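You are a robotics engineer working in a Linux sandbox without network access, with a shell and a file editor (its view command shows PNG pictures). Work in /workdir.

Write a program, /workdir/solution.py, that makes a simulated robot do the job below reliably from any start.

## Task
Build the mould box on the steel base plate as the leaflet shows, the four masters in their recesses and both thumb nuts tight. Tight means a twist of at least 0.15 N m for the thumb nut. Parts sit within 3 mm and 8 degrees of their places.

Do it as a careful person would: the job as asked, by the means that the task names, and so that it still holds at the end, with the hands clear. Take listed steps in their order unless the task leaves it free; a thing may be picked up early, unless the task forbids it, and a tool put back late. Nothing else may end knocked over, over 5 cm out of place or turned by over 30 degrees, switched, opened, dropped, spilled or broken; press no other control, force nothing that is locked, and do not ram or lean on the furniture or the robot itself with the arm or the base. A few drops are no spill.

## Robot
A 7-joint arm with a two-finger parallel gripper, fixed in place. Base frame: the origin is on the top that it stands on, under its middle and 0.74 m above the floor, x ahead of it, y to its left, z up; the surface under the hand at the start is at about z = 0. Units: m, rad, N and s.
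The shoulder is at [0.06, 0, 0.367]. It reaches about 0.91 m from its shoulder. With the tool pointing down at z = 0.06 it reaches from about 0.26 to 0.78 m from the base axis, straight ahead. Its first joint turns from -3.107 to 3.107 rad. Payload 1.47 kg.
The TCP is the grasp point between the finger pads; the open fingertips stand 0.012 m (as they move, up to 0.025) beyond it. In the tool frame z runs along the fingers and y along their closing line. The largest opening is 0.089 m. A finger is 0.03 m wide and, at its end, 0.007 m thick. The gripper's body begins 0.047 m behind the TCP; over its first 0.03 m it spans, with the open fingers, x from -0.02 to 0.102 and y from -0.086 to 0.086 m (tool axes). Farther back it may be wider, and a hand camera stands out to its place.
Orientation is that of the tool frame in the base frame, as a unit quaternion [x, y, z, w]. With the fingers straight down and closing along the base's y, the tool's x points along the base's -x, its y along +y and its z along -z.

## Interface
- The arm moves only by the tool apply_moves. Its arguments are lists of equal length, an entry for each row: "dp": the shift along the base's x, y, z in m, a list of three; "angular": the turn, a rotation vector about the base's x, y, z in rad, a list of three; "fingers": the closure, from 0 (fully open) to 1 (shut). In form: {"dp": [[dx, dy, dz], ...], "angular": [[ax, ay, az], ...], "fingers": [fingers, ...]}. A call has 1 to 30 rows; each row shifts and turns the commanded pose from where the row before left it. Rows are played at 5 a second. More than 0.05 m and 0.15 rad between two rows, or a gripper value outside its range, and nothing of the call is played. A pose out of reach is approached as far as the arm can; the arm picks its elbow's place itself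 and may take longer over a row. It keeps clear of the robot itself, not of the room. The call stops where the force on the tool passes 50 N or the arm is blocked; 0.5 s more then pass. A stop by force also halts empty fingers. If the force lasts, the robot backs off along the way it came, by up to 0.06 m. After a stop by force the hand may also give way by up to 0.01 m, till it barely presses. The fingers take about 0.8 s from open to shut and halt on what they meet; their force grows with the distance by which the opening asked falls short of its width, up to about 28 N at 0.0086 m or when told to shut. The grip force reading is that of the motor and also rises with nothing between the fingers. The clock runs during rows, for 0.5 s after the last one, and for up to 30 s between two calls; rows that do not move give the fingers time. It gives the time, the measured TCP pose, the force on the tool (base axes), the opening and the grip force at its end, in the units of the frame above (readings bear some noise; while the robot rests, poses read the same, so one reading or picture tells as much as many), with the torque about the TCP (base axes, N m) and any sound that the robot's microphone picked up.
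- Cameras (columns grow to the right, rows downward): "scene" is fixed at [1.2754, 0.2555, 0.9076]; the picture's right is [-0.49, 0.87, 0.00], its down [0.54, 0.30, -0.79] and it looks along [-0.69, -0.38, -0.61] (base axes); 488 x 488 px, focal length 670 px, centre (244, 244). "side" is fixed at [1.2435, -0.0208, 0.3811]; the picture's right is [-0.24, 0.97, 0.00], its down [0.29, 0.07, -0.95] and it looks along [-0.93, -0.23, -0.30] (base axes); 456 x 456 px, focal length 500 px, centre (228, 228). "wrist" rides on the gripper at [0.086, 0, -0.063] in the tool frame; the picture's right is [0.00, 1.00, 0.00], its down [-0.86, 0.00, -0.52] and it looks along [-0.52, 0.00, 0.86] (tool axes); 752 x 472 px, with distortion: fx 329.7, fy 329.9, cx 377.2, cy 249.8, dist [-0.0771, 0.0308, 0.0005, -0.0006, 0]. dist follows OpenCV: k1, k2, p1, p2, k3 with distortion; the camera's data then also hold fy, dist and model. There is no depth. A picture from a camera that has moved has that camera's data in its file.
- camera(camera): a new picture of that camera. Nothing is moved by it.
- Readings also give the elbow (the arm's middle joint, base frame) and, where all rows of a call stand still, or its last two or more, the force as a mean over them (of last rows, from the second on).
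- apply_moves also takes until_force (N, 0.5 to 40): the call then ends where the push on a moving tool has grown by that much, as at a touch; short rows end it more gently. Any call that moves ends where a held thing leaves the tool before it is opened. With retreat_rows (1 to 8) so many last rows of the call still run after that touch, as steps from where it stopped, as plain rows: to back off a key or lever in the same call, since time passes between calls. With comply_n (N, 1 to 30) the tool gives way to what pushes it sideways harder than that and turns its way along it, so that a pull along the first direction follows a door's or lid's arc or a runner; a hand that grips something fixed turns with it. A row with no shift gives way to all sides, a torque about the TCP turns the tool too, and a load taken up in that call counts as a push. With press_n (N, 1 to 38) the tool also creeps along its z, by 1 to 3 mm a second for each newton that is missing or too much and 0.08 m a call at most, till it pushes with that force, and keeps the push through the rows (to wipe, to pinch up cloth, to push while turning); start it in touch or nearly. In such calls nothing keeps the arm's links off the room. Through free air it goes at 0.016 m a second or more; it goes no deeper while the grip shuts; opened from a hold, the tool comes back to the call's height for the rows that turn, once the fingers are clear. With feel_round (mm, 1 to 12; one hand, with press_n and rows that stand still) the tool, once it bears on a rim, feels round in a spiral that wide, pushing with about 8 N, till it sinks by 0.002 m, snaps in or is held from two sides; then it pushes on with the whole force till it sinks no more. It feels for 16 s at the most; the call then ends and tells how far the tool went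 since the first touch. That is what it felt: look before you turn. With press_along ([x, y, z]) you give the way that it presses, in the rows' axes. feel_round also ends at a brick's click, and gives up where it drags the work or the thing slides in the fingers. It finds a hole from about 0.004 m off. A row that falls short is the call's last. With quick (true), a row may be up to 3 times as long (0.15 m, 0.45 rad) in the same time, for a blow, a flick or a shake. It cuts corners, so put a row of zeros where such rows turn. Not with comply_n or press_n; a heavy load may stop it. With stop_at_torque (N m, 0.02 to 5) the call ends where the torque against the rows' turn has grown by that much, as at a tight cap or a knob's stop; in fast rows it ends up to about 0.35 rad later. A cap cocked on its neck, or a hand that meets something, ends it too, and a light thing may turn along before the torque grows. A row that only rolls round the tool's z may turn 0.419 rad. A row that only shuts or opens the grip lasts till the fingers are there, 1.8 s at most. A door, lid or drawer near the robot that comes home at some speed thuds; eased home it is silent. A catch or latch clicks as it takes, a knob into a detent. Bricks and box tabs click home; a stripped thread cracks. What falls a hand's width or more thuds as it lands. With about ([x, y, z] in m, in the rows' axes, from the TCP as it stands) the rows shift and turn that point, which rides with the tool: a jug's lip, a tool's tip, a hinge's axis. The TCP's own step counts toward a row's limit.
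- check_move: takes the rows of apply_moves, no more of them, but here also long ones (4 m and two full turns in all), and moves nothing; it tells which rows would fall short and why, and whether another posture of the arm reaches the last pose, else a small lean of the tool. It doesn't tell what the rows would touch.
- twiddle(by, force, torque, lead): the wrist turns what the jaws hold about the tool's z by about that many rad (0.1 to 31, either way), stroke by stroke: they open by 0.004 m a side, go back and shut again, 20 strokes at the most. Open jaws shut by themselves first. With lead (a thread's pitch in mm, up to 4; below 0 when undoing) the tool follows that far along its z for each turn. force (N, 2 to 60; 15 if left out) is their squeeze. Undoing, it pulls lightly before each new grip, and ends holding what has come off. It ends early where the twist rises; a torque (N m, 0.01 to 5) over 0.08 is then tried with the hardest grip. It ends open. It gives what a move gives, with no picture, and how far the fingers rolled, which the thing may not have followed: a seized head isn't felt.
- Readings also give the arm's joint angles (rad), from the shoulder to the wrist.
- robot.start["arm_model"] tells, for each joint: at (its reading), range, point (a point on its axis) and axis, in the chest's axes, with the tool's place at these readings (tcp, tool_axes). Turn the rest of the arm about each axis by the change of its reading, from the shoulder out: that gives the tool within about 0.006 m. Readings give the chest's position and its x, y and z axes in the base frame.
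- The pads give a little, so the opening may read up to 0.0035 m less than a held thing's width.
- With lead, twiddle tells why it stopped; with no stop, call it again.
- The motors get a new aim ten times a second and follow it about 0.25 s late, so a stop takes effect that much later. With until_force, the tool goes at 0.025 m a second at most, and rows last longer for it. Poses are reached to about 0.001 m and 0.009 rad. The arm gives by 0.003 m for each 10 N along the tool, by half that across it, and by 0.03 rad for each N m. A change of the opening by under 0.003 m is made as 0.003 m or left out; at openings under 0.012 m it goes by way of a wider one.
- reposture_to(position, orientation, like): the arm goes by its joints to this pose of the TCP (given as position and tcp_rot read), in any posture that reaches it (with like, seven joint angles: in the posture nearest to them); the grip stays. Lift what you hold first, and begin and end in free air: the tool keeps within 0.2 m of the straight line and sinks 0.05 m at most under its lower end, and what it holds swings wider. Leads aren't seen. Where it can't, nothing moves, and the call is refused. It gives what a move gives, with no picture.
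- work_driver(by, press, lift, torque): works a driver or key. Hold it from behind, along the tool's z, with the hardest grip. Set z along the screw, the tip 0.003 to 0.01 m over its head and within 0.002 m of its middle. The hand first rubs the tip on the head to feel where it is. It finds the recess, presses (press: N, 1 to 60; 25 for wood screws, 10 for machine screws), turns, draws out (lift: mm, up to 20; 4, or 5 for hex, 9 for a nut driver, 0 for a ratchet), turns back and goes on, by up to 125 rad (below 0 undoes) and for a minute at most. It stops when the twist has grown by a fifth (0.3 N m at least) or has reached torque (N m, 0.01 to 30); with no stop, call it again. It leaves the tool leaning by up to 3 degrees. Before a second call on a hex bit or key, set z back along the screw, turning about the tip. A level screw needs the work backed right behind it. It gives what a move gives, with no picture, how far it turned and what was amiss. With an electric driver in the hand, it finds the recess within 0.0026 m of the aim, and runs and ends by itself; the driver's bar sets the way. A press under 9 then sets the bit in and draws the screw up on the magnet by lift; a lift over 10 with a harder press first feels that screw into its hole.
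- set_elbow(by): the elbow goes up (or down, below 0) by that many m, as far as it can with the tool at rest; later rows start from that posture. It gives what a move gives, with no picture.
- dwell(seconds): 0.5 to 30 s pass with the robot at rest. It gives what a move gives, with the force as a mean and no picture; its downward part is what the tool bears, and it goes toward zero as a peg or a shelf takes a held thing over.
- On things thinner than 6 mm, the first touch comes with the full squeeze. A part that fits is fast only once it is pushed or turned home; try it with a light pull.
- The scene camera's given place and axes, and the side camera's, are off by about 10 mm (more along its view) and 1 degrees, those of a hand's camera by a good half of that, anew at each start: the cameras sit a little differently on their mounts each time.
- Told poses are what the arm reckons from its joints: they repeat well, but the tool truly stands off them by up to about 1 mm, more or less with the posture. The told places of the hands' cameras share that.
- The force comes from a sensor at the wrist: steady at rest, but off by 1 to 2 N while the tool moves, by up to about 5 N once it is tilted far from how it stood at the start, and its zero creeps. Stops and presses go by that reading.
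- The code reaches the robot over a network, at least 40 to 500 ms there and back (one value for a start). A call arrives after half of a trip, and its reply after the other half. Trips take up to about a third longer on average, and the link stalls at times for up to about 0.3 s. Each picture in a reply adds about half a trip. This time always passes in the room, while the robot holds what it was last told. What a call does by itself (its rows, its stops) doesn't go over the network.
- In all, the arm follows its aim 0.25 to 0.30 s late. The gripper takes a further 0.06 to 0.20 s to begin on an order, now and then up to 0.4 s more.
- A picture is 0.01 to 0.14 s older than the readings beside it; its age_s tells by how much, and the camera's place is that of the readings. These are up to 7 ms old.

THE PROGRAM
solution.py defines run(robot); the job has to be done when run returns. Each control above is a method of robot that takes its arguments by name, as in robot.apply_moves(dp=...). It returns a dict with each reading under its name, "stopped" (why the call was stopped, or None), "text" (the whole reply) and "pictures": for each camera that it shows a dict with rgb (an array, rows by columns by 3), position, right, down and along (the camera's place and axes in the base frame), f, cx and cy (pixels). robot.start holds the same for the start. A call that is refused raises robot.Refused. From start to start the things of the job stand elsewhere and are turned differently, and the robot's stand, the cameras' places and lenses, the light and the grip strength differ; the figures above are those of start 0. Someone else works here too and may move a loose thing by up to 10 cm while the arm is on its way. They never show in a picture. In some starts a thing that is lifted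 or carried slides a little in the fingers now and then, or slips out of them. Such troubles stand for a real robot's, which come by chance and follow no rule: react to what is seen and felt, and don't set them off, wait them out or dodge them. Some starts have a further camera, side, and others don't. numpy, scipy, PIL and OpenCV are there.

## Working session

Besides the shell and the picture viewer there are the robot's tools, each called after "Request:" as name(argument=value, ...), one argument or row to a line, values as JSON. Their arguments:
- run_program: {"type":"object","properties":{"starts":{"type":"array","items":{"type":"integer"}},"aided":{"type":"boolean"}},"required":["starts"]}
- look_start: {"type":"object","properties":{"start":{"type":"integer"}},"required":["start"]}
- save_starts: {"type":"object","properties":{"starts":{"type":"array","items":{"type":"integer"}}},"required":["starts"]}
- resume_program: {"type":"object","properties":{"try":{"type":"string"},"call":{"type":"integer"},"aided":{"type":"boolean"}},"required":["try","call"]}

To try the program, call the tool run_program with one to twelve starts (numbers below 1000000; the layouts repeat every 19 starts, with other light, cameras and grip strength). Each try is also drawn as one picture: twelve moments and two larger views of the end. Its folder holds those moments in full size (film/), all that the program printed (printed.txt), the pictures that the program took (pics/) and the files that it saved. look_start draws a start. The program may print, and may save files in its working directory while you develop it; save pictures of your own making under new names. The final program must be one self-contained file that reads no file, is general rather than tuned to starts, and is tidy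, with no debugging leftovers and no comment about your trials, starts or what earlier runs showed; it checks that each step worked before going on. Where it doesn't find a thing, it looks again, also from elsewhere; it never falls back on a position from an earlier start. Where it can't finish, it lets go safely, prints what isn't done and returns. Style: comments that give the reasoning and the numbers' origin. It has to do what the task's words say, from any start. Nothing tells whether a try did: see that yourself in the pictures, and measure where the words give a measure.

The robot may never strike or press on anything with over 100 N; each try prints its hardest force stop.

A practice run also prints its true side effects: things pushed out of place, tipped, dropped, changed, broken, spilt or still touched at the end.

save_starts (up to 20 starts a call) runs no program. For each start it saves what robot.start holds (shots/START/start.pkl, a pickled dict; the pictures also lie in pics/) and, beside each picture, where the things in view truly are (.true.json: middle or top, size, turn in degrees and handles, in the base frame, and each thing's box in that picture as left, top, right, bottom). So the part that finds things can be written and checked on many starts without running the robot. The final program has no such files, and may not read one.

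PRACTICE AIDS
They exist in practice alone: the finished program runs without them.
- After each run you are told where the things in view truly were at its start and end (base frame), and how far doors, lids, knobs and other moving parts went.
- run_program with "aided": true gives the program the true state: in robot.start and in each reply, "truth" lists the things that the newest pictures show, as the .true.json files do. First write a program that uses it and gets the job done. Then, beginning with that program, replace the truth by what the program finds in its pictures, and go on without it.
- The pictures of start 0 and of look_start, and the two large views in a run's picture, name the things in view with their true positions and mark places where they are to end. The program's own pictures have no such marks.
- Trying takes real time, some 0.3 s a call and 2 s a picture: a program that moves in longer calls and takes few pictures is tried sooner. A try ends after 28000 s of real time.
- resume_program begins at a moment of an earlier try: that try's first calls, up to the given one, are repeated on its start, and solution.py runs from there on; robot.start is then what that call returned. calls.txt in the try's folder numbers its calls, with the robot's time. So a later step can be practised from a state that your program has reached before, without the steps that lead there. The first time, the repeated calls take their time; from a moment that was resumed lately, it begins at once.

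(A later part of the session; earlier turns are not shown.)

```bash
cd /workdir && ls -la . src runs && cat build.sh shim.py && cat src/a_geometry.py
```

```text
.:
total 176
drwxr-xr-x  8 agent agent  4096 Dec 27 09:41 .
drwxr-xr-x 22 root  root   4096 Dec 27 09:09 ..
drwxr-xr-x  2 agent agent  4096 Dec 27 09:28 __pycache__
-rwxr-xr-x  1 agent agent   261 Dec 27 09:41 build.sh
-rw-r--r--  1 agent agent  2571 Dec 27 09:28 explib.py
-rw-r--r--  1 agent agent  1435 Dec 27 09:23 m1.py
-rw-r--r--  1 agent agent  1608 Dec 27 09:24 m2.py
-rw-r--r--  1 agent agent  2780 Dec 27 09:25 m3.py
-rw-r--r--  1 agent agent  1403 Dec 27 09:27 m4.py
-rw-r--r--  1 agent agent  1342 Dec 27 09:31 m5.py
-rw-r--r--  1 agent agent  1497 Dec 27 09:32 m6.py
-rw-r--r--  1 agent agent 37257 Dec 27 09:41 main.py
-rw-r--r--  1 agent agent  4075 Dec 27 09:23 meas.py
-rw-r--r--  1 agent agent  1524 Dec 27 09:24 par2.pkl
-rw-r--r--  1 agent agent  1942 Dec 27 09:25 par3.pkl
drwxr-xr-x  2 agent agent  4096 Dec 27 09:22 pics
drwxr-xr-x  8 agent agent  4096 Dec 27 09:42 runs
-rw-r--r--  1 agent agent   848 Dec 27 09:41 shim.py
drwxr-xr-x 21 agent agent  4096 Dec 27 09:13 shots
-rw-r--r--  1 agent agent 38105 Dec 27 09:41 solution.py
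drwxr-xr-x  2 agent agent  4096 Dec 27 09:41 src
drwxr-xr-x  3 agent agent  4096 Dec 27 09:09 start0
-rw-r--r--  1 agent agent  1570 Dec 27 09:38 t1.py
-rw-r--r--  1 agent agent  2357 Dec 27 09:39 t2.py
-rw-r--r--  1 agent agent   801 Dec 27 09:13 truth.py
-rw-r--r--  1 agent agent   501 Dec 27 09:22 view.py

runs:
total 32
drwxr-xr-x 8 agent agent 4096 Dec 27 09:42 .
drwxr-xr-x 8 agent agent 4096 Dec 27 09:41 ..
drwxr-xr-x 4 agent agent 4096 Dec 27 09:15 002_start2
drwxr-xr-x 4 agent agent 4096 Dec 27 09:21 003_start2
drwxr-xr-x 4 agent agent 4096 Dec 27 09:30 004_start2
drwxr-xr-x 4 agent agent 4096 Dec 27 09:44 005_start0
drwxr-xr-x 4 agent agent 4096 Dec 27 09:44 005_start3
drwxr-xr-x 4 agent agent 4096 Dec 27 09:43 005_start5

src:
total 60
drwxr-xr-x 2 agent agent  4096 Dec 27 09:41 .
drwxr-xr-x 8 agent agent  4096 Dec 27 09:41 ..
-rw-r--r-- 1 agent agent 13416 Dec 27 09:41 a_geometry.py
-rw-r--r-- 1 agent agent  9688 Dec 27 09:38 b_vision.py
-rw-r--r-- 1 agent agent  5360 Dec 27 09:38 c_arm.py
-rw-r--r-- 1 agent agent  8661 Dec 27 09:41 d_bench.py
-rw-r--r-- 1 agent agent   132 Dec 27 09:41 e_job.py
#!/bin/bash
cd /workdir; cat src/a_*.py src/b_*.py src/c_*.py src/d_*.py src/e_*.py > main.py
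if [ "$1" == "final" ]; then cp main.py solution.py; else cat main.py shim.py > solution.py; fi
python3 -c "import ast;ast.parse(open('/workdir/solution.py').read())"


# ---- development recorder
_run = run
def run(robot):
    import pickle, time
    log = []
    def strip(r):
        r = dict(r)
        if r.get('pictures'): r['pictures'] = {c: {k: v for k, v in p.items() if k != 'rgb'} for c, p in r['pictures'].items()}
        return r
    class Rec:
        Refused = robot.Refused
        start = robot.start
        def __getattr__(s, name):
            def call(**kw):
                try: r = getattr(robot, name)(**kw)
                except robot.Refused as e:
                    log.append((name, kw, str(e))); raise
                log.append((name, kw, strip(r))); return r
            return call
    t = time.time()
    try: _run(Rec())
    finally:
        pickle.dump((strip(robot.start), log), open('log.pkl', 'wb')); print('real', round(time.time() - t), 'cpu', round(time.process_time()))
"""Builds the mould box: masters, corner posts, walls, clamp frame, thumb nuts.

Everything is found with the hand camera, by fitting the parts' known edges to its pictures. The
camera is first calibrated on the base plate. A part is looked at before it is taken, measured again
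in the fingers over its place, set down by touch, and looked at once more where it sits.

Lengths are in mm and angles in rad; poses are 4 x 4 matrices in the robot's base frame.
"""
import cv2
import numpy as np
from scipy.optimize import least_squares
from scipy.spatial.transform import Rotation

PI = np.pi
DEG = PI / 180


class Setback(Exception):
    """A step went wrong in a way that a fresh attempt may mend."""


class Impasse(Exception):
    """The job cannot go on."""


# ------------------------------------------------------------------------------------------ poses

def rigid(rotation, position):
    pose = np.eye(4)
    pose[:3, :3], pose[:3, 3] = rotation, position
    return pose


def twist(six):
    """The pose made of a shift (three numbers) and a rotation vector (three more)."""
    return rigid(cv2.Rodrigues(np.array(six[3:], float))[0], six[:3])


def at(x=0.0, y=0.0, z=0.0, yaw=0.0):
    return twist([x, y, z, 0, 0, yaw])


def downward(position, heading, lean=0.0):
    """A tool pose, fingers down, the camera on the side of `heading`; the fingers lean towards it."""
    return at(*position, heading) @ twist([0, 0, 0, PI, 0, 0]) @ twist([0, 0, 0, 0, lean, 0])


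def inv(pose):
    return rigid(pose[:3, :3].T, -pose[:3, :3].T @ pose[:3, 3])


def move(pose, points):
    return np.asarray(points, float) @ pose[:3, :3].T + pose[:3, 3]


def raised(pose, by):
    return at(z=by) @ pose


def rotvec(pose):
    return Rotation.from_matrix(pose[:3, :3]).as_rotvec()


def yaw_of(pose):
    return np.arctan2(pose[1, 0], pose[0, 0])


def tilt_of(pose):
    return np.arccos(min(1.0, abs(pose[2, 2])))


def wrap(angle, period=2 * PI):
    return (angle + period / 2) % period - period / 2


def apart(a, b):
    """The distance between two poses, seen from above."""
    return np.linalg.norm(a[:2, 3] - b[:2, 3])


def blend(a, b, share):
    turn = twist([0, 0, 0, *(rotvec(b @ inv(a)) * share)])
    return rigid(turn[:3, :3] @ a[:3, :3], a[:3, 3] + (b[:3, 3] - a[:3, 3]) * share)


# ----------------------------------------------------------------------------------------- shapes
# An outline is a function (x, y) -> signed distance, below zero inside.

def disc(radius, cx=0.0, cy=0.0):
    return lambda x, y: np.hypot(x - cx, y - cy) - radius


def box(half_x, half_y, cx=0.0, cy=0.0, corner=0.0):
    def outline(x, y):
        u, v = abs(x - cx) - half_x + corner, abs(y - cy) - half_y + corner
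        return np.hypot(np.maximum(u, 0), np.maximum(v, 0)) + np.minimum(np.maximum(u, v), 0) - corner
    return outline


def taper(big, small):
    """The hull of two discs, each given as (radius, x, y)."""
    (r0, x0, y0), (r1, x1, y1) = big, small
    length = np.hypot(x1 - x0, y1 - y0)
    dx, dy, slope = (x1 - x0) / length, (y1 - y0) / length, (r0 - r1) / length

    def outline(x, y):
        u, v = (x - x0) * dx + (y - y0) * dy, abs((y - y0) * dx - (x - x0) * dy)
        nearest = np.clip(u - v * slope / np.sqrt(1 - slope ** 2), 0, length)
        return np.hypot(u - nearest, v) - (r0 - slope * nearest)
    return outline


def hexagon(half_flats):
    return lambda x, y: np.maximum(abs(y), abs(x) * np.sqrt(0.75) + abs(y) / 2) - half_flats


def union(*outlines):
    return lambda x, y: np.minimum.reduce([outline(x, y) for outline in outlines])


def cut(outline, *holes):
    return lambda x, y: np.maximum(outline(x, y), -union(*holes)(x, y))


def grown(outline, by, cx=0.0, cy=0.0):
    return lambda x, y: outline(x - cx, y - cy) - by


def trace(outline, half, spacing):
    """Points along an outline and their outward normals; corners have none and are left out."""
    def normals(p, step):
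        x, y = p.T
        n = np.column_stack([outline(x + step, y) - outline(x - step, y),
                             outline(x, y + step) - outline(x, y - step)])
        return n / (np.linalg.norm(n, axis=1, keepdims=True) + 1e-9)

    cell, origin = 0.2, -np.array(half) - 2
    x, y = np.meshgrid(*(np.arange(o, -o, cell) for o in origin))
    loops = cv2.findContours((outline(x, y) < 0).astype(np.uint8), cv2.RETR_LIST, cv2.CHAIN_APPROX_NONE)[0]
    points = np.vstack([loop[::round(spacing / cell), 0] for loop in loops]) * cell + origin
    points -= normals(points, 0.02) * outline(*points.T)[:, None]
    normal = normals(points, 0.02)
    along = normal[:, ::-1] * [-0.6, 0.6]
    straight = np.maximum(abs(outline(*(points + along).T)), abs(outline(*(points - along).T))) < 0.12
    return points[straight], normal[straight]


class Prism:
    """An outline drawn up from z = 0 to `height`; `half` is half its extent in x and y."""

    def __init__(self, outline, half, height):
        self.outline, self.half, self.height = outline, half, height

    def distance(self, points):
        side = self.outline(points[..., 0], points[..., 1])
        end = abs(points[..., 2] - self.height / 2) - self.height / 2
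        return np.hypot(np.maximum(side, 0), np.maximum(end, 0)) + np.minimum(np.maximum(side, end), 0)

    def hides(self, points, eye):
        """Which lines of sight pass through the prism (all in its own frame)."""
        ray = eye - points + 1e-9
        low = (np.array([-self.half[0], -self.half[1], 0]) - points) / ray
        high = (np.array([*self.half, self.height]) - points) / ray
        enter, leave = np.minimum(low, high).max(1).clip(0), np.maximum(low, high).min(1).clip(None, 1)
        hit = enter < leave
        share = np.linspace(enter[hit], leave[hit], 24)[..., None]
        hit[hit] = self.distance(points[hit] + ray[hit] * share).min(0, initial=1) < -0.15
        return hit


def block(x0, x1, y0, y1, z0, z1):
    """A box as a solid: a prism with its pose."""
    half = abs(x1 - x0) / 2, abs(y1 - y0) / 2
    return Prism(box(*half), half, z1 - z0), at((x0 + x1) / 2, (y0 + y1) / 2, z0)


def carried(pose, solids):
    return [(prism, pose @ own) for prism, own in solids]


class Kind(Prism):
    """A kind of part: its shape, its looks and how it may be gripped.

    colour: hue in degrees, its tolerance and the least saturation; None for black or bare metal.
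    period: the turn after which it looks the same; 0 for a round part.
    grips: (x, y, closing direction, width) in the part's frame.
    tip: how high over the part's underside the fingertips end.
    """

    def __init__(self, name, outline, half, height, colour=None, period=2 * PI, grips=(), tip=0.0,
                 bevel=0.0, neck=0.0, corners=(), spacing=1.2):
        super().__init__(outline, half, height)
        self.name, self.colour, self.period, self.grips, self.tip = name, colour, period, grips, tip
        self.bevel, self.neck, self.corners = bevel, neck, corners
        self.rim, self.normal = trace(outline, half, spacing)
        self.face = outline

    def edges(self, eye):
        """Points on the edges that show from `eye`, and the edges' directions (in the part's frame)."""
        count, bevel = len(self.rim), self.bevel
        along = np.column_stack([-self.normal[:, 1], self.normal[:, 0], np.zeros(count)])
        facing = ((eye[:2] - self.rim) * self.normal).sum(1) / max(abs(eye[2] - self.height), 1)
        # A bevel has two edges close together; only the one that makes the silhouette is sure.
        flat = abs(facing) > 1
        rim, drop = self.rim - self.normal * bevel * flat[:, None], bevel * ~flat
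        top, foot = (facing < 0.05) | (bevel < 0.55), (facing > 0.05) | (eye[2] < 0)
        uprights = np.array([(x, y, z) for x, y in self.corners
                             for z in np.arange(2, self.height - 1, 2.0)]).reshape(-1, 3)
        lower = np.vstack([np.column_stack([self.rim, np.full(count, self.neck)])[foot], uprights])
        shown = np.r_[np.ones(top.sum(), bool), ~self.hides(lower, eye)]
        points = np.vstack([np.column_stack([rim, self.height - drop])[top],
                            np.column_stack([rim, self.neck + drop])[foot], uprights])
        along = np.vstack([along[top], along[foot], np.tile([0, 0, 1], (len(uprights), 1))])
        return points[shown], along[shown]


# The parts' sizes were measured in close pictures of the hand camera. The masters are drawn as they
# lie in the plate, seen as in the leaflet's view from above: x to the right, the red mark at -y.
ALL_ROUND = np.arange(0, PI, 15 * DEG)
HEXAGON = Kind('hexagon master', hexagon(11.7), (13.5, 11.7), 12, (49, 14, 0.62), 60 * DEG,
               [(0, 0, a * DEG, 23.4) for a in (30, 90, 150)], tip=5, bevel=1.2)
TEARDROP = Kind('teardrop master', taper((10.45, 4, 0), (1.2, -13.3, 0)), (14.5, 10.5), 12, (140, 25, 0.42),
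                2 * PI, [(3, 0, a * DEG, 21) for a in (75, 90, 105)], tip=5, bevel=1.2)
HEART = Kind('heart master', union(*(taper((7, x, 4.3), (1.1, 0, -10.5)) for x in (-5.5, 5.5))),
             (12.6, 11.7), 12, (272, 22, 0.4), 2 * PI, [(0, 3, 0, 25), (0, 0, PI / 2, 23)], tip=5, bevel=1.2)
RING = Kind('ring master', cut(disc(12.5), disc(5)), (12.5, 12.5), 12, (337, 18, 0.4), 0,
            [(0, 0, a, 25) for a in ALL_ROUND], tip=5, bevel=1.2)
NUT = Kind('thumb nut', cut(disc(12), disc(3.3)), (12.5, 12.5), 15, (42, 14, 0.6), 0,
           [(0, 0, a, 24.5) for a in ALL_ROUND], tip=3, neck=5)
POST = Kind('corner post', cut(box(10, 10), box(5.1, 2.5, -10, 0), box(2.5, 5.1, 0, -10)), (10, 10), 44,
            None, 2 * PI, [(0, 0, a, 20) for a in (0, PI / 2)], tip=22, bevel=1.2,
            corners=[(x, y) for x in (-10, 10) for y in (-10, 10)]
            + [(-10, -2.5), (-10, 2.5), (-2.5, -10), (2.5, -10)], spacing=0.8)
LONG_WALL, SHORT_WALL = (
    Kind(name, box(half, 2), (half, 2), 36, colour, PI, [(0, 0, PI / 2, 4)], tip=22,
         corners=[(x, y) for x in (-half, half) for y in (-2, 2)], spacing=0.8)
    for name, half, colour in (('long wall', 51.5, (216, 16, 0.55)), ('short wall', 37.5, (25, 11, 0.72))))
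STUD_X = 83.0
FRAME = Kind('clamp frame', cut(union(box(67, 53, corner=4), box(94, 12, corner=9)), box(52, 38.2),
                                disc(4, -STUD_X), disc(4, STUD_X)), (94, 53), 8, None, PI,
             [(0, y, PI / 2, 15) for y in (-45.5, 45.5)], tip=1, bevel=0.8, spacing=2)

# The plate: its top, the floors of its recesses and sockets, the studs' shoulders and their tips.
PLATE_TOP, RECESS_FLOOR, SOCKET_FLOOR, SHOULDER, STUD_TIP = 16.0, 12.0, 8.0, 52.0, 66.0
PLAY = 0.8  # what recesses, sockets and slots leave on each side
RECESSES = {HEXAGON: (23.5, 17), TEARDROP: (-23.5, -17), HEART: (23.5, -17), RING: (-23.5, 17)}
SOCKETS = [(57, 43), (-57, 43), (-57, -43), (57, -43)]


class Plate(Kind):
    """The base plate, known by the lines in its top: rim, sockets, recesses and red mark."""

    def __init__(self):
        super().__init__('base plate', box(96, 62, corner=6), (96, 62), PLATE_TOP, (358, 14, 0.35), spacing=4)
        self.face = box(30, 3, 0, -57.4)
        lines = [self.face, grown(self.outline, -0.5), disc(12.5 + PLAY, *RECESSES[RING])]
        lines += [grown(kind.outline, PLAY, *RECESSES[kind]) for kind in (HEXAGON, TEARDROP, HEART)]
        lines += [box(10 + PLAY, 10 + PLAY, *xy) for xy in SOCKETS]
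        self.rim, self.normal = map(np.vstack, zip(*(trace(line, self.half, 2.4) for line in lines)))
        self.studs = [(Prism(disc(radius), (radius, radius), top), at(x))
                      for x in (-STUD_X, STUD_X) for radius, top in ((7.5, SHOULDER), (3, STUD_TIP))]

    def edges(self, eye):
        points = np.column_stack([self.rim, np.full(len(self.rim), PLATE_TOP)])
        along = np.column_stack([-self.normal[:, 1], self.normal[:, 0], np.zeros(len(points))])
        shown = ~hidden(points, eye, self.studs)
        return points[shown], along[shown]


PLATE = Plate()


# ---------------------------------------------------------------------------------------- gripper

FULL_OPENING = 89.4  # the opening is this times (1 - closure), by the gripper's readings


def tip_reach(width):
    """How far the fingertips stand beyond the TCP. They swing on 55 mm links (fitted to touches)."""
    return np.sqrt(55 ** 2 - (width / 2 - 9) ** 2) - 30


def finger_boxes(width):
    """The fingers in the tool's frame: the 7 mm tip, the rib behind it, the knuckle and the link."""
    tip, pad = tip_reach(width), width / 2
    return [(-15.5, 15.5, side * pad, side * (pad + thick), tip - top, tip - end)
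            for side in (-1, 1) for thick, end, top in ((7, 0, 8), (14, 7, 38), (19, 36, 50), (36, 50, 75))]


# The rest of the hand, a little larger than it is: the body, the camera, the box on the far side.
BODY_BOXES = [(-42, 42, -68, 68, -200, -47), (42, 112, -32, 32, -130, -42), (-80, -42, -35, 35, -150, -75)]


def skin(boxes, spacing):
    """Points on the surfaces of boxes."""
    clouds = []
    for bounds in boxes:
        pairs = np.reshape(bounds, (3, 2))
        axes = [np.linspace(a, b, int(abs(b - a) / spacing) + 2) for a, b in pairs]
        grid = np.stack(np.meshgrid(*axes), -1).reshape(-1, 3)
        clouds.append(grid[((grid == pairs[:, 0]) | (grid == pairs[:, 1])).any(1)])
    return np.vstack(clouds)


def hand_points(width, spacing=5):
    return np.vstack([skin(finger_boxes(width), spacing), skin(BODY_BOXES, 25)])
```

```bash
cd /workdir && cat src/b_vision.py src/c_arm.py
```

```text
# ----------------------------------------------------------------------------------------- vision

def hidden(points, eye, solids):
    hit = np.zeros(len(points), bool)
    for prism, pose in solids:
        back = inv(pose)
        hit |= prism.hides(move(back, points), move(back, eye))
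    return hit


def camera_pose(picture):
    axes = np.column_stack([picture['right'], picture['down'], picture['along']])
    return rigid(Rotation.from_matrix(axes).as_matrix(), np.array(picture['position']) * 1000)


class View:
    """A picture of the hand camera. `mount` corrects the told pose; `seat` is that pose in the tool."""

    def __init__(self, picture, mount, seat, width):
        self.picture, self.told = picture, camera_pose(picture)
        self.pose, self.tool = self.told @ mount, self.told @ inv(seat)
        self.image = cv2.GaussianBlur(picture['rgb'].astype(np.float32), (0, 0), 0.7)
        self.fingers = carried(self.tool, [block(*bounds) for bounds in finger_boxes(width)])
        self.free = np.zeros(self.image.shape[:2], np.uint8)
        self.free[3:-3, 3:-3] = 1
        for bounds in finger_boxes(width):
            outline = self.project(move(self.tool, skin([bounds], 10)))
            cv2.fillConvexPoly(self.free, cv2.convexHull(outline.astype(np.int32)), 0)

    def project(self, points, pose=None):
        """Pixel positions, with the lens's distortion; what is far out of sight lands far outside."""
        p = move(inv(self.pose if pose is None else pose), points)
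        depth = np.maximum(p[..., 2], 0.4 * np.hypot(p[..., 0], p[..., 1]) + 1e-6)
        x, y, lens = p[..., 0] / depth, p[..., 1] / depth, self.picture
        k1, k2, p1, p2, k3 = lens.get('dist', (0, 0, 0, 0, 0))
        r = x * x + y * y
        radial = 1 + r * (k1 + r * (k2 + r * k3))
        u = (x * radial + 2 * p1 * x * y + p2 * (r + 2 * x * x)) * lens['f'] + lens['cx']
        v = (y * radial + p1 * (r + 2 * y * y) + 2 * p2 * x * y) * lens.get('fy', lens['f']) + lens['cy']
        return np.stack([u, v], -1) - 0.5

    def sample(self, pixels, image=None, mode=cv2.INTER_LINEAR):
        pixels = pixels.astype(np.float32)
        return cv2.remap(self.image if image is None else image, pixels[..., 0], pixels[..., 1], mode)

    def inside(self, pixels):
        return ((pixels > 4) & (pixels < np.array(self.free.shape[::-1]) - 5)).all(-1)

    def edge_points(self, kind, pose, solids):
        """The points of a part's edges that this view shows, and the edges' directions."""
        eye = self.pose[:3, 3]
        points, along = kind.edges(move(inv(pose), eye))
        placed = move(pose, points)
        shown = self.inside(self.project(placed))
        shown[shown] = ~hidden(placed[shown], eye, [*self.fingers, *solids])
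        return points[shown], along[shown]

    def find_edges(self, points, along, reach):
        """Looks across expected edges, `reach` px to each side, for the picture's own edges.

        Gives the expected pixels, the normals, the offsets found and their strength from 0 to 1.
        """
        pixels = self.project(points)
        tangent = self.project(points + 0.1 * along) - pixels
        tangent /= np.linalg.norm(tangent, axis=1, keepdims=True) + 1e-9
        normal = tangent[:, ::-1] * [1, -1]
        steps = np.arange(-reach - 1, reach + 1.01, 0.5)
        line = pixels[:, None] + normal[:, None] * steps[:, None]
        profile = sum(self.sample(line + k * tangent[:, None], mode=cv2.INTER_CUBIC) for k in (-1.5, 0, 1.5)) / 3
        slope, steps = np.linalg.norm(profile[:, 2:] - profile[:, :-2], axis=2), steps[1:-1]
        # The same contrast is fewer grey levels in the dark, so the measure of strength scales along.
        strength = slope / (slope + 3 + 0.06 * profile[:, 1:-1].max(2))
        peak = (slope[:, 1:-1] >= slope[:, :-2]) & (slope[:, 1:-1] > slope[:, 2:])
        merit = peak * strength[:, 1:-1] * np.exp(-0.5 * (steps[1:-1] / reach) ** 2)
        row, best = np.arange(len(points)), merit.argmax(1) + 1
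        a, b, c = (slope[row, best + k] for k in (-1, 0, 1))
        offset = steps[best] + np.clip(0.25 * (a - c) / np.minimum(a - 2 * b + c, -1e-6), -0.5, 0.5)
        return pixels, normal, offset, strength[row, best] * (merit.max(1) > 0)


def colour_match(kind, rgb):
    """How well each pixel has the kind's colour, from 0 to 1."""
    hue, saturation, value = cv2.split(cv2.cvtColor(np.clip(rgb / 255, 0, 1).astype(np.float32), cv2.COLOR_RGB2HSV))
    if kind is POST:
        return np.clip((0.42 - value) / 0.12, 0, 1)
    if kind.colour is None:
        return np.clip((0.2 - saturation) / 0.08, 0, 1)
    own, tolerance, least = kind.colour
    return np.clip(2 - 2 * abs(wrap(hue - own, 360)) / (1.5 * tolerance), 0, 1) \
        * np.clip((saturation - least) / 0.12 + 0.5, 0, 1)


def search(kind, views, centre, half, cell, yaws=None, count=1):
    """The likeliest poses of a part that stands on `centre`'s plane, within `half` (x, y) of it.

    Each view is redrawn from above in the plane of the part's top, where that top has its true
    outline whatever the viewpoint. The outline is then slid over the mean of the views' edge
    directions and colours, so that glare and shadows, which differ between views, count little.
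    """
    size = int(np.hypot(*kind.half) / cell) + 2
    xs, ys = (np.arange(-int(h / cell) - size, int(h / cell) + size + 1) * cell for h in half)
    x, y = np.meshgrid(xs, ys)
    plane = move(centre, np.stack([x, y, np.full_like(x, kind.height - kind.bevel / 2)], -1))
    field, weights = np.zeros((*x.shape, 3), np.float32), np.full((*x.shape, 1), 0.02, np.float32)
    for view in views:
        pixels = view.project(plane)
        rgb = view.sample(pixels)
        soft = cv2.GaussianBlur(np.sqrt(rgb + 8), (0, 0), 0.8)
        gx, gy = (cv2.Sobel(soft, cv2.CV_32F, *order, scale=0.125) for order in ((1, 0), (0, 1)))
        xx, xy, yy = (gx * gx).sum(2), (gx * gy).sum(2), (gy * gy).sum(2)
        power = xx + yy + 0.25 ** 2
        sight = view.pose[:3, 3] - plane
        steep = np.clip(sight[..., 2] / np.linalg.norm(sight, axis=2), 0, 1) ** 3
        weight = (cv2.erode(view.sample(pixels, view.free, cv2.INTER_NEAREST), np.ones((5, 5))) * steep)[..., None]
        field += weight * np.dstack([(xx - yy) / power, 2 * xy / power, colour_match(kind, rgb)])
        weights += weight
    field /= weights

    if yaws is None:
        yaws = np.arange(0, kind.period or 1e-3, min(8 * DEG, 2 * cell / np.hypot(*kind.half)))
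    u, v = np.meshgrid(*[np.arange(-size, size + 1) * cell] * 2)
    best, best_yaw = -np.inf, 0
    for yaw in yaws:
        c, s = np.cos(yaw), np.sin(yaw)
        rim = (kind.rim - kind.normal * kind.bevel / 2) @ [[c, s], [-s, c]]
        column, row = np.round(rim / cell + size).astype(int).T
        angle = 2 * (np.arctan2(kind.normal[:, 1], kind.normal[:, 0]) + yaw)
        template = np.zeros((*u.shape, 3), np.float32)
        np.add.at(template, (row, column), np.column_stack([np.cos(angle), np.sin(angle), 0 * angle]) / len(rim))
        face = kind.face(c * u + s * v, c * v - s * u) < -0.5
        template[..., 2] = 0.4 * face / face.sum()
        score = cv2.matchTemplate(field, template, cv2.TM_CCORR)
        best, best_yaw = np.maximum(best, score), np.where(score > best, yaw, best_yaw)

    found = []
    for _ in range(count):
        row, column = np.unravel_index(best.argmax(), best.shape)
        found.append((centre @ at(xs[column + size], ys[row + size], 0, best_yaw[row, column]), best[row, column]))
        dx, dy = np.meshgrid(xs[size:-size] - xs[column + size], ys[size:-size] - ys[row + size])
        c, s = np.cos(best_yaw[row, column]), np.sin(best_yaw[row, column])
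        best[box(*kind.half)(c * dx + s * dy, c * dy - s * dx) < 6] = -1
    return found


STANDING = (5, 5, 0.01, 1e-4, 1e-4, 0.2)  # how far a part on a level top may be from a guess


def fit(kind, pose, views, freedom=STANDING, solids=(), reaches=(4, 3, 2, 1.5), pivot=None):
    """Draws a part's edges onto those of the pictures. Gives its pose and the share of edges met.

    `freedom` is the spread allowed along and about the axes of `pivot` (the part's own if None).
    """
    pivot = pose if pivot is None else pivot
    freedom, state, own = np.array(freedom, float), np.zeros(6), inv(pivot) @ pose
    nudges = np.diag([0.01] * 3 + [1e-4] * 3)
    met = np.zeros(1)
    for reach in reaches:
        now, slopes, gaps, weights = pivot @ twist(state) @ own, [], [], []
        for view in views:
            points, along = view.edge_points(kind, now, solids)
            if len(points):
                pixels, normal, offset, strength = view.find_edges(move(now, points), along @ now[:3, :3].T, reach)
                shifted = [view.project(move(pivot @ twist(state + d) @ own, points)) - pixels for d in nudges]
                slopes.append((np.array(shifted) * normal).sum(2).T / nudges.diagonal())
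                gaps.append(offset)
                weights.append(strength)
        if not slopes:
            return pose, 0.0
        slopes, gaps, weights = np.vstack(slopes), np.concatenate(gaps), np.concatenate(weights)
        step = np.zeros(6)
        for scale in (reach, reach / 2, reach / 3, reach / 3):
            trust = weights / (1 + ((gaps - slopes @ step) / scale) ** 2)
            step = np.linalg.solve(slopes.T * trust @ slopes + np.diag(freedom ** -2.0),
                                   slopes.T * trust @ gaps - state / freedom ** 2)
        state += step
        met = np.clip(2 * weights - 0.4, 0, 1) * np.exp(-0.5 * ((gaps - slopes @ step) / 0.8) ** 2)
    return pivot @ twist(state) @ own, met.sum() / max(len(met), 30)


# -------------------------------------------------------------------------------------------- arm

class Arm:
    """The robot's controls in mm, with the commanded tool pose kept in `pose`."""

    def __init__(self, robot):
        self.robot, self.reading = robot, robot.start
        model, chest = robot.start['arm_model'], np.array(robot.start['chest position'])
        self.zero, self.axes, self.limits = (np.array(model[key]) for key in ('at', 'axis', 'range'))
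        self.pivots = (np.array(model['point']) + chest) * 1000
        self.rest = rigid(Rotation.from_matrix(np.transpose(model['tool_axes'])).as_matrix(),
                          (np.array(model['tcp']) + chest) * 1000)
        self.shoulder = self.pivots[0, :2]
        self.pose = self.measured()
        self.closure = 1 - self.width / FULL_OPENING
        self.mount = np.eye(4)
        self.seat = inv(self.pose) @ camera_pose(robot.start['pictures']['wrist'])

    @property
    def width(self):
        return self.reading['gripper_width'] * 1000

    def measured(self):
        return rigid(Rotation.from_quat(self.reading['tcp_rot']).as_matrix(),
                     np.array(self.reading['position']) * 1000)

    def polar(self, pose):
        """A pose's distance and bearing from the shoulder."""
        x, y = pose[:2, 3] - self.shoulder
        return np.hypot(x, y), np.arctan2(y, x)

    def forward(self, joints):
        """The tool's pose at these joint angles, and its Jacobian."""
        chain, axes, pivots = np.eye(4), [], []
        for axis, pivot, angle in zip(self.axes, self.pivots, joints - self.zero):
            axes.append(chain[:3, :3] @ axis)
            pivots.append(move(chain, pivot))
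            turn = cv2.Rodrigues(axis * angle)[0]
            chain = chain @ rigid(turn, pivot - turn @ pivot)
        tool = chain @ self.rest
        return tool, np.hstack([np.cross(axes, tool[:3, 3] - np.array(pivots)), axes]).T

    def posture(self, pose):
        """Joint angles for a pose with the elbow straight up, or None where that is out of reach.

        One posture throughout keeps the elbow off the leaflets and the arm's own errors alike. It
        stays 0.1 rad off the joints' ends, and the elbow (joint 4) stays short of stretched out.
        """
        bearing = self.polar(pose)[1]
        joints = np.array([bearing, 0.5, 0, 2.0, 0, 0.64, wrap(bearing - yaw_of(pose))])
        low, high = self.limits[:, 0] + 0.1, self.limits[:, 1] - 0.1
        low[3] = 0.62
        scale, stiffness = np.array([1, 1, 1, 200, 200, 200]), np.array([1, 1, 400, 1, 25, 1, 1]) * 16
        for _ in range(30):
            tool, jacobian = self.forward(joints)
            error = np.r_[pose[:3, 3] - tool[:3, 3], rotvec(pose @ inv(tool))] * scale
            if np.linalg.norm(error) < 0.5:
                return joints
            jacobian *= scale[:, None]
            step = np.linalg.solve(jacobian.T @ jacobian + np.diag(stiffness), jacobian.T @ error)
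            joints = np.clip(joints + step * min(1, 0.4 / abs(step).max()), low, high)
        return None

    def follow(self, poses, **options):
        """Plays a row for each pose. Gives the reason if the arm stopped early, else None."""
        for first in range(0, len(poses), 30):
            chain = [self.pose, *poses[first:first + 30]]
            pairs = list(zip(chain, chain[1:]))
            self.reading = self.robot.apply_moves(
                dp=[((b[:3, 3] - a[:3, 3]) / 1000).tolist() for a, b in pairs],
                angular=[rotvec(b @ inv(a)).tolist() for a, b in pairs],
                fingers=[self.closure] * len(pairs), **options)
            if self.reading['stopped']:
                self.pose = self.measured()
                return self.reading['stopped']
            self.pose = chain[-1]
        return None

    def line(self, goal, step=25.0, **options):
        return self.follow(segment(self.pose, goal, step), **options)

    def settle(self, goal):
        """Goes to a pose by the joints: turns the wrist, and undoes the elbow's drift over plain rows."""
        joints = self.posture(goal)
        if joints is None:
            raise Setback('a pose is out of reach')
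        try:
            self.reading = self.robot.reposture_to(
                position=(goal[:3, 3] / 1000).tolist(), like=joints.tolist(),
                orientation=Rotation.from_matrix(goal[:3, :3]).as_quat().tolist())
        except self.robot.Refused as refusal:
            raise Setback(f'the arm refused a move: {refusal}') from None
        self.pose = self.measured() if self.reading['stopped'] else goal
        return self.reading['stopped']

    def fingers(self, width):
        """Opens or shuts the fingers, and waits until they are there."""
        self.closure = float(np.clip(1 - width / FULL_OPENING, 0, 1))
        self.follow([self.pose] * 3)

    def look(self):
        picture = self.robot.camera(camera='wrist')['pictures']['wrist']
        return View(picture, self.mount, self.seat, self.width)


def segment(start, goal, step):
    """Poses along a straight line, at most `step` mm and 0.1 rad apart."""
    count = int(max(np.linalg.norm(goal[:3, 3] - start[:3, 3]) / step,
                    np.linalg.norm(rotvec(goal @ inv(start))) / 0.1) + 0.999) or 1
    return [blend(start, goal, (k + 1) / count) for k in range(count)]
```

```bash
cd /workdir && cat src/d_bench.py src/e_job.py truth.py view.py t1.py
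```

```text
# ------------------------------------------------------------------------------------------ bench

class Thing:
    def __init__(self, kind, pose):
        self.kind, self.pose = kind, pose


STOCK = {HEXAGON: 1, TEARDROP: 1, HEART: 1, RING: 1, POST: 4, LONG_WALL: 2, SHORT_WALL: 2, FRAME: 1, NUT: 2}
WALLS = (LONG_WALL, SHORT_WALL)
RACK_FLOOR = 6.0  # the walls stand this high in the rack's grooves, whose lands are 15 mm high
SLAB = block(-80, 180, -125, 320, 0, 105)  # what the robot is bolted to
LEAFLET_FOOT, LEAFLET_LEAN, LEAFLET_TOP = 166.0, 27 * DEG, 270.0  # the row of leaflets behind the plate
OVER_LOOSE = 54.0  # nothing loose is taller than a post, 44 mm
UPRIGHT_REACH = (265.0, 660.0)  # from the shoulder, where the upright tool is free at any height


class Bench:
    """What is known of the things on the bench, and how to look at them and move among them."""

    def __init__(self, robot):
        self.arm = Arm(robot)
        self.plate = None
        self.loose, self.built, self.rack = [], [], []
        self.load = None  # the held thing, with its pose in the tool's frame

    # Moving about.

    def solids(self, but=None):
        known = [(thing.kind, thing.pose) for thing in self.loose + self.built if thing is not but]
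        return known + self.rack + carried(self.plate, [(PLATE, np.eye(4)), *PLATE.studs])

    def room(self, points, but=None):
        """The least distance from these points to anything known but the bench's top, up to 30 mm."""
        if self.plate is None:
            return min(30.0, points[:, 2].min() - LEAFLET_TOP)
        _, y, z = move(inv(self.plate), points).T
        leaflet = np.maximum((LEAFLET_FOOT - y) * np.cos(LEAFLET_LEAN) + z * np.sin(LEAFLET_LEAN), z - LEAFLET_TOP)
        least, low = min(30.0, leaflet.min()), points[points[:, 2] < 140]
        for prism, pose in [SLAB, *self.solids(but)]:
            near = low[np.linalg.norm(low - pose[:3, 3], axis=1) < np.hypot(*prism.half) + prism.height + least]
            least = min(least, prism.distance(move(inv(pose), near)).min(initial=least))
        return least

    def hull(self):
        """Points on the hand and on what it holds, in the tool's frame."""
        points = hand_points(self.arm.width, 10)
        if self.load:
            (x, y), top = self.load.kind.half, self.load.kind.height
            points = np.vstack([points, move(self.load.pose, skin([(-x, x, -y, y, 0, top)], 8))])
        return points

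    def hub(self, radius, bearing, height, wrist):
        position = self.arm.shoulder + radius * np.array([np.cos(bearing), np.sin(bearing)])
        return downward([*position, height], bearing + wrist)

    def travel(self, goal):
        """Goes up, round the base in an arc, and down to `goal`, as low as the things between allow."""
        arm, hull, ends = self.arm, self.hull(), []
        for pose in (arm.pose, goal):
            radius, bearing = arm.polar(pose)
            ends.append([np.clip(radius, *UPRIGHT_REACH), bearing, pose[2, 3], wrap(yaw_of(pose) - bearing)])
        ends = np.array(ends)
        floor = OVER_LOOSE + hull[:, 2].max()
        for height, turn_at in ((floor + 15 * k, side) for k in range(22) for side in (1, 0)):
            a, b = np.maximum(ends, [0, -np.inf, height, -np.inf])
            shares = np.linspace(0, 1, int(np.hypot(a[0] - b[0], 500 * (a[1] - b[1])) / 25 + abs(a[2] - b[2]) / 25) + 2)
            arc = [self.hub(*(a + (b - a) * share)[:3], (b, a)[turn_at][3]) for share in shares]
            turn = [self.hub(*(a, b)[turn_at][:3], wrist) for wrist in np.linspace(a[3], b[3], 16)]
            above = [raised(pose, end[2] - pose[2, 3]) for pose, end in ((arm.pose, a), (goal, b))]
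            out, back = segment(above[0], self.hub(*a), 25), segment(self.hub(*b), above[1], 25)
            if all(self.room(move(pose, hull)) > 9 for pose in out + turn + arc + back):
                break
        else:
            raise Setback('there is no free way for the hand')
        legs = [lambda: arm.follow(segment(arm.pose, above[0], 20) + out),
                lambda: None if turn_at else arm.settle(turn[-1]),
                lambda: arm.follow(arc[1:]),
                lambda: arm.settle(self.hub(*b)),
                lambda: arm.follow(back + segment(above[1], goal, 20))]
        for leg in legs:
            stop = leg()
            if stop:
                raise Setback(f'the arm stopped on its way ({stop})')

    def viewpoint(self, spot, height, lean=25 * DEG, wrists=(0, 1, -1, 2, -2)):
        """A tool pose from which the camera, `height` over the bench, looks at `spot`."""
        bearing = self.arm.polar(at(*spot))[1]
        for pull in np.arange(0, 400, 30):
            for wrist in wrists:
                pose = downward([0, 0, 0], bearing + wrist, lean)
                eye = pose @ self.arm.seat
                pose[:3, 3] = [*spot, 0] + eye[:3, 2] * height / eye[2, 2] - eye[:3, 3]
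                radius, own = self.arm.polar(pose)
                pose[:2, 3] += np.sign(450 - radius) * pull * np.array([np.cos(own), np.sin(own)])
                if self.arm.posture(pose) is not None and self.room(move(pose, self.hull())) > 15:
                    return pose
        raise Setback('a place cannot be looked at')

    def look_at(self, spot, height, **how):
        self.travel(self.viewpoint(spot, height, **how))
        return self.arm.look()

    # Finding the plate.

    def find_plate(self):
        """Looks from high up: where the scene camera points, then all round the front of the robot."""
        scene = camera_pose(self.arm.robot.start['pictures']['scene'])
        spots = [(scene[:3, 3] - scene[:3, 2] * scene[2, 3] / scene[2, 2])[:2]]
        spots += [self.hub(500, bearing * DEG, 0, 0)[:2, 3] for bearing in (-35, 0, 35, -70, 70)]
        for spot in spots:
            view = self.look_at(spot, 430)
            (pose, score), = search(PLATE, [view], at(*spot), (300, 300), 2.0)
            pose, _ = fit(PLATE, pose, [view], (10, 10, 5, 0.01, 0.01, 0.1))
            (pose, score), = search(PLATE, [view], at(*pose[:2, 3]), (10, 10), 1.0, yaw_of(pose) + np.array([0, PI]))
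            print(f'plate? {pose[:2, 3].round(1)} {yaw_of(pose) / DEG:.1f} {score:.2f}')
            if score > 0.55:
                self.plate = pose
                return
        raise Impasse('the base plate was not found')

    def calibrate(self):
        """Finds how the camera truly sits on the hand, from views of the plate all round.

        The camera's told place is some 5 mm off, against 0.8 mm of play. Different headings show its
        offset across the tool, and views aimed at different ends of the plate show its turn.
        """
        arm, views, poses = self.arm, [], []
        for wrist, x, y, height in ((-2.6, 0, -20, 175), (-1.3, 35, 0, 200), (0, -35, -20, 175), (0, 40, 10, 230),
                                    (1.3, -35, 0, 200), (2.6, 20, -20, 175)):
            view = self.look_at(move(self.plate, [x, y, 0])[:2], height, lean=0, wrists=(wrist, 0.8 * wrist))
            (pose, _), = search(PLATE, [view], self.plate, (20, 20), 1.0, np.arange(-3, 3.1) * DEG)
            pose, met = fit(PLATE, pose, [view], (8, 8, 8, 0.03, 0.03, 0.05), reaches=(8, 6, 4, 3, 2, 1.5))
            print(f'calib {pose[:3, 3].round(1)} {yaw_of(pose) / DEG:.1f} {met:.2f}')
            if met > 0.45:
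                views.append(view)
                poses.append(pose)
        if len(views) < 4:
            raise Impasse('the base plate does not show well enough to calibrate the camera')
        points = PLATE.edges(np.array([0, 0, 500]))[0][::12]
        seen = [view.project(move(pose, points)) for view, pose in zip(views, poses)]

        def errors(x):
            placed = move(self.plate @ at(x[6], x[7], 0, x[8] / 100), points)
            mount = twist([*x[:3], *x[3:6] / 100])
            gaps = [(view.project(placed, view.told @ mount) - pixels)[view.inside(pixels)].ravel()
                    for view, pixels in zip(views, seen)]
            return np.concatenate([*gaps, 0.05 * x[:6]])

        solution = least_squares(errors, np.zeros(9), loss='soft_l1')
        x = solution.x
        arm.mount, self.plate = twist([*x[:3], *x[3:6] / 100]), self.plate @ at(x[6], x[7], 0, x[8] / 100)
        print(f'mount {x[:6].round(2)} plate {self.plate[:2, 3].round(2)} {yaw_of(self.plate) / DEG:.2f} rms {solution.fun.std():.2f}')

    # Finding the parts.

    def survey(self):
        spots = [(230, 20), (170, -200), (0, 20), (-60, -220), (-270, -170), (-230, 20)]
        views = [self.look_at(move(self.plate, [*spot, 0])[:2], 310) for spot in spots]
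        return views


def run(robot):
    bench = Bench(robot)
    bench.arm.fingers(30)
    bench.find_plate()
    bench.calibrate()
    bench.survey()
import json,glob,pickle,numpy as np
def truth(s):
    out={}
    for f in glob.glob(f'shots/{s}/pics/*.true.json'):
        for t in json.load(open(f))['things']:
            out[(t['name'],tuple(t['centre']))]=t
    return list(out.values())
if __name__=='__main__':
    names=set()
    for s in range(19):
        d=pickle.load(open(f'shots/{s}/start.pkl','rb'))
        T=truth(s)
        print(s,d['position'],d['tcp_rot'],d['joint angles'],d['chest position'],list(d['pictures']),np.round(d['pictures']['scene']['position'],2))
        print('   ',' | '.join(f"{t['name'][:4]} {t['centre'][0]:.2f},{t['centre'][1]:.2f},{t['yaw']:.0f}" for t in sorted(T,key=lambda t:t['name'])))
        names|={(t['name'],tuple(t['size']),tuple(t['foot_top_z'])) for t in T}
    for n in sorted(names): print(n)
import cv2,numpy as np,pickle
def montage(ims,n,path,scale=1):
    ims=list(ims)
    H=max(i.shape[0] for i in ims);W=max(i.shape[1] for i in ims)
    ims=[cv2.copyMakeBorder(i,0,H-i.shape[0],0,W-i.shape[1],0) for i in ims]
    while len(ims)%n: ims.append(np.zeros_like(ims[0]))
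    m=np.vstack([np.hstack(ims[k:k+n]) for k in range(0,len(ims),n)])
    if scale!=1: m=cv2.resize(m,None,fx=scale,fy=scale,interpolation=cv2.INTER_CUBIC if scale>1 else cv2.INTER_AREA)
    cv2.imwrite(path,m[...,::-1])
import pickle,time
exec(open('src/a_geometry.py').read()+open('src/b_vision.py').read()+open('src/c_arm.py').read())
from view import montage
def draw(v,kind,pose,solids=(),sc=2,crop=None,im=None,col=(255,0,0)):
    if im is None: im=cv2.resize(((v.picture['rgb']/255.)**0.7*255).astype(np.uint8),None,fx=sc,fy=sc,interpolation=cv2.INTER_CUBIC)
    P,_=v.edge_points(kind,pose,solids); uv=(v.project(move(pose,P))+0.5)*sc-0.5
    for u in uv: cv2.circle(im,(int(u[0]*8),int(u[1]*8)),5,col,-1,cv2.LINE_AA,3)
    if crop:
        c=np.clip((v.project(move(pose,[0,0,kind.height/2]))*sc).astype(int),0,np.array(im.shape[1::-1])); im=cv2.copyMakeBorder(im,crop,crop,crop,crop,0)[c[1]:c[1]+2*crop,c[0]:c[0]+2*crop]
    return im
if __name__=='__main__':
    L=pickle.load(open('runs/003_start2/log.pkl','rb'))
    mount=twist([-3.6,-1.48,-3.58,-1.91/200,0.37/200,0.83/200]); seat=rigid(Rotation.from_euler('ZYX',[90,0,-31.15],degrees=True).as_matrix(),[86.2,0,-63])
    Vs=[View(r['pictures']['wrist'],mount,seat,88.8) if 'wrist' in r['pictures'] else None for t,l,r in L]
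    ims=[]
    for i0,kind,p in ((11,RING,(459,-175)),(15,HEART,(471,-128)),(19,NUT,(468,-51)),(23,HEXAGON,(368,-119)),(27,TEARDROP,(302,-13)),(31,POST,(286,-152))):
        for v in Vs[i0:i0+4]:
            t=time.time(); (T,s),(T2,s2)=search(kind,[v],at(*p),(40,40),0.5,count=2); T,q=fit(kind,T,[v])
            print(kind.name,T[:2,3].round(2),round(yaw_of(T)/DEG,1),round(s,2),round(s2,2),round(q,2),round(time.time()-t,2)); ims.append(draw(v,kind,T,crop=110,sc=2))
    montage(ims,6,'pics/a.png')
```

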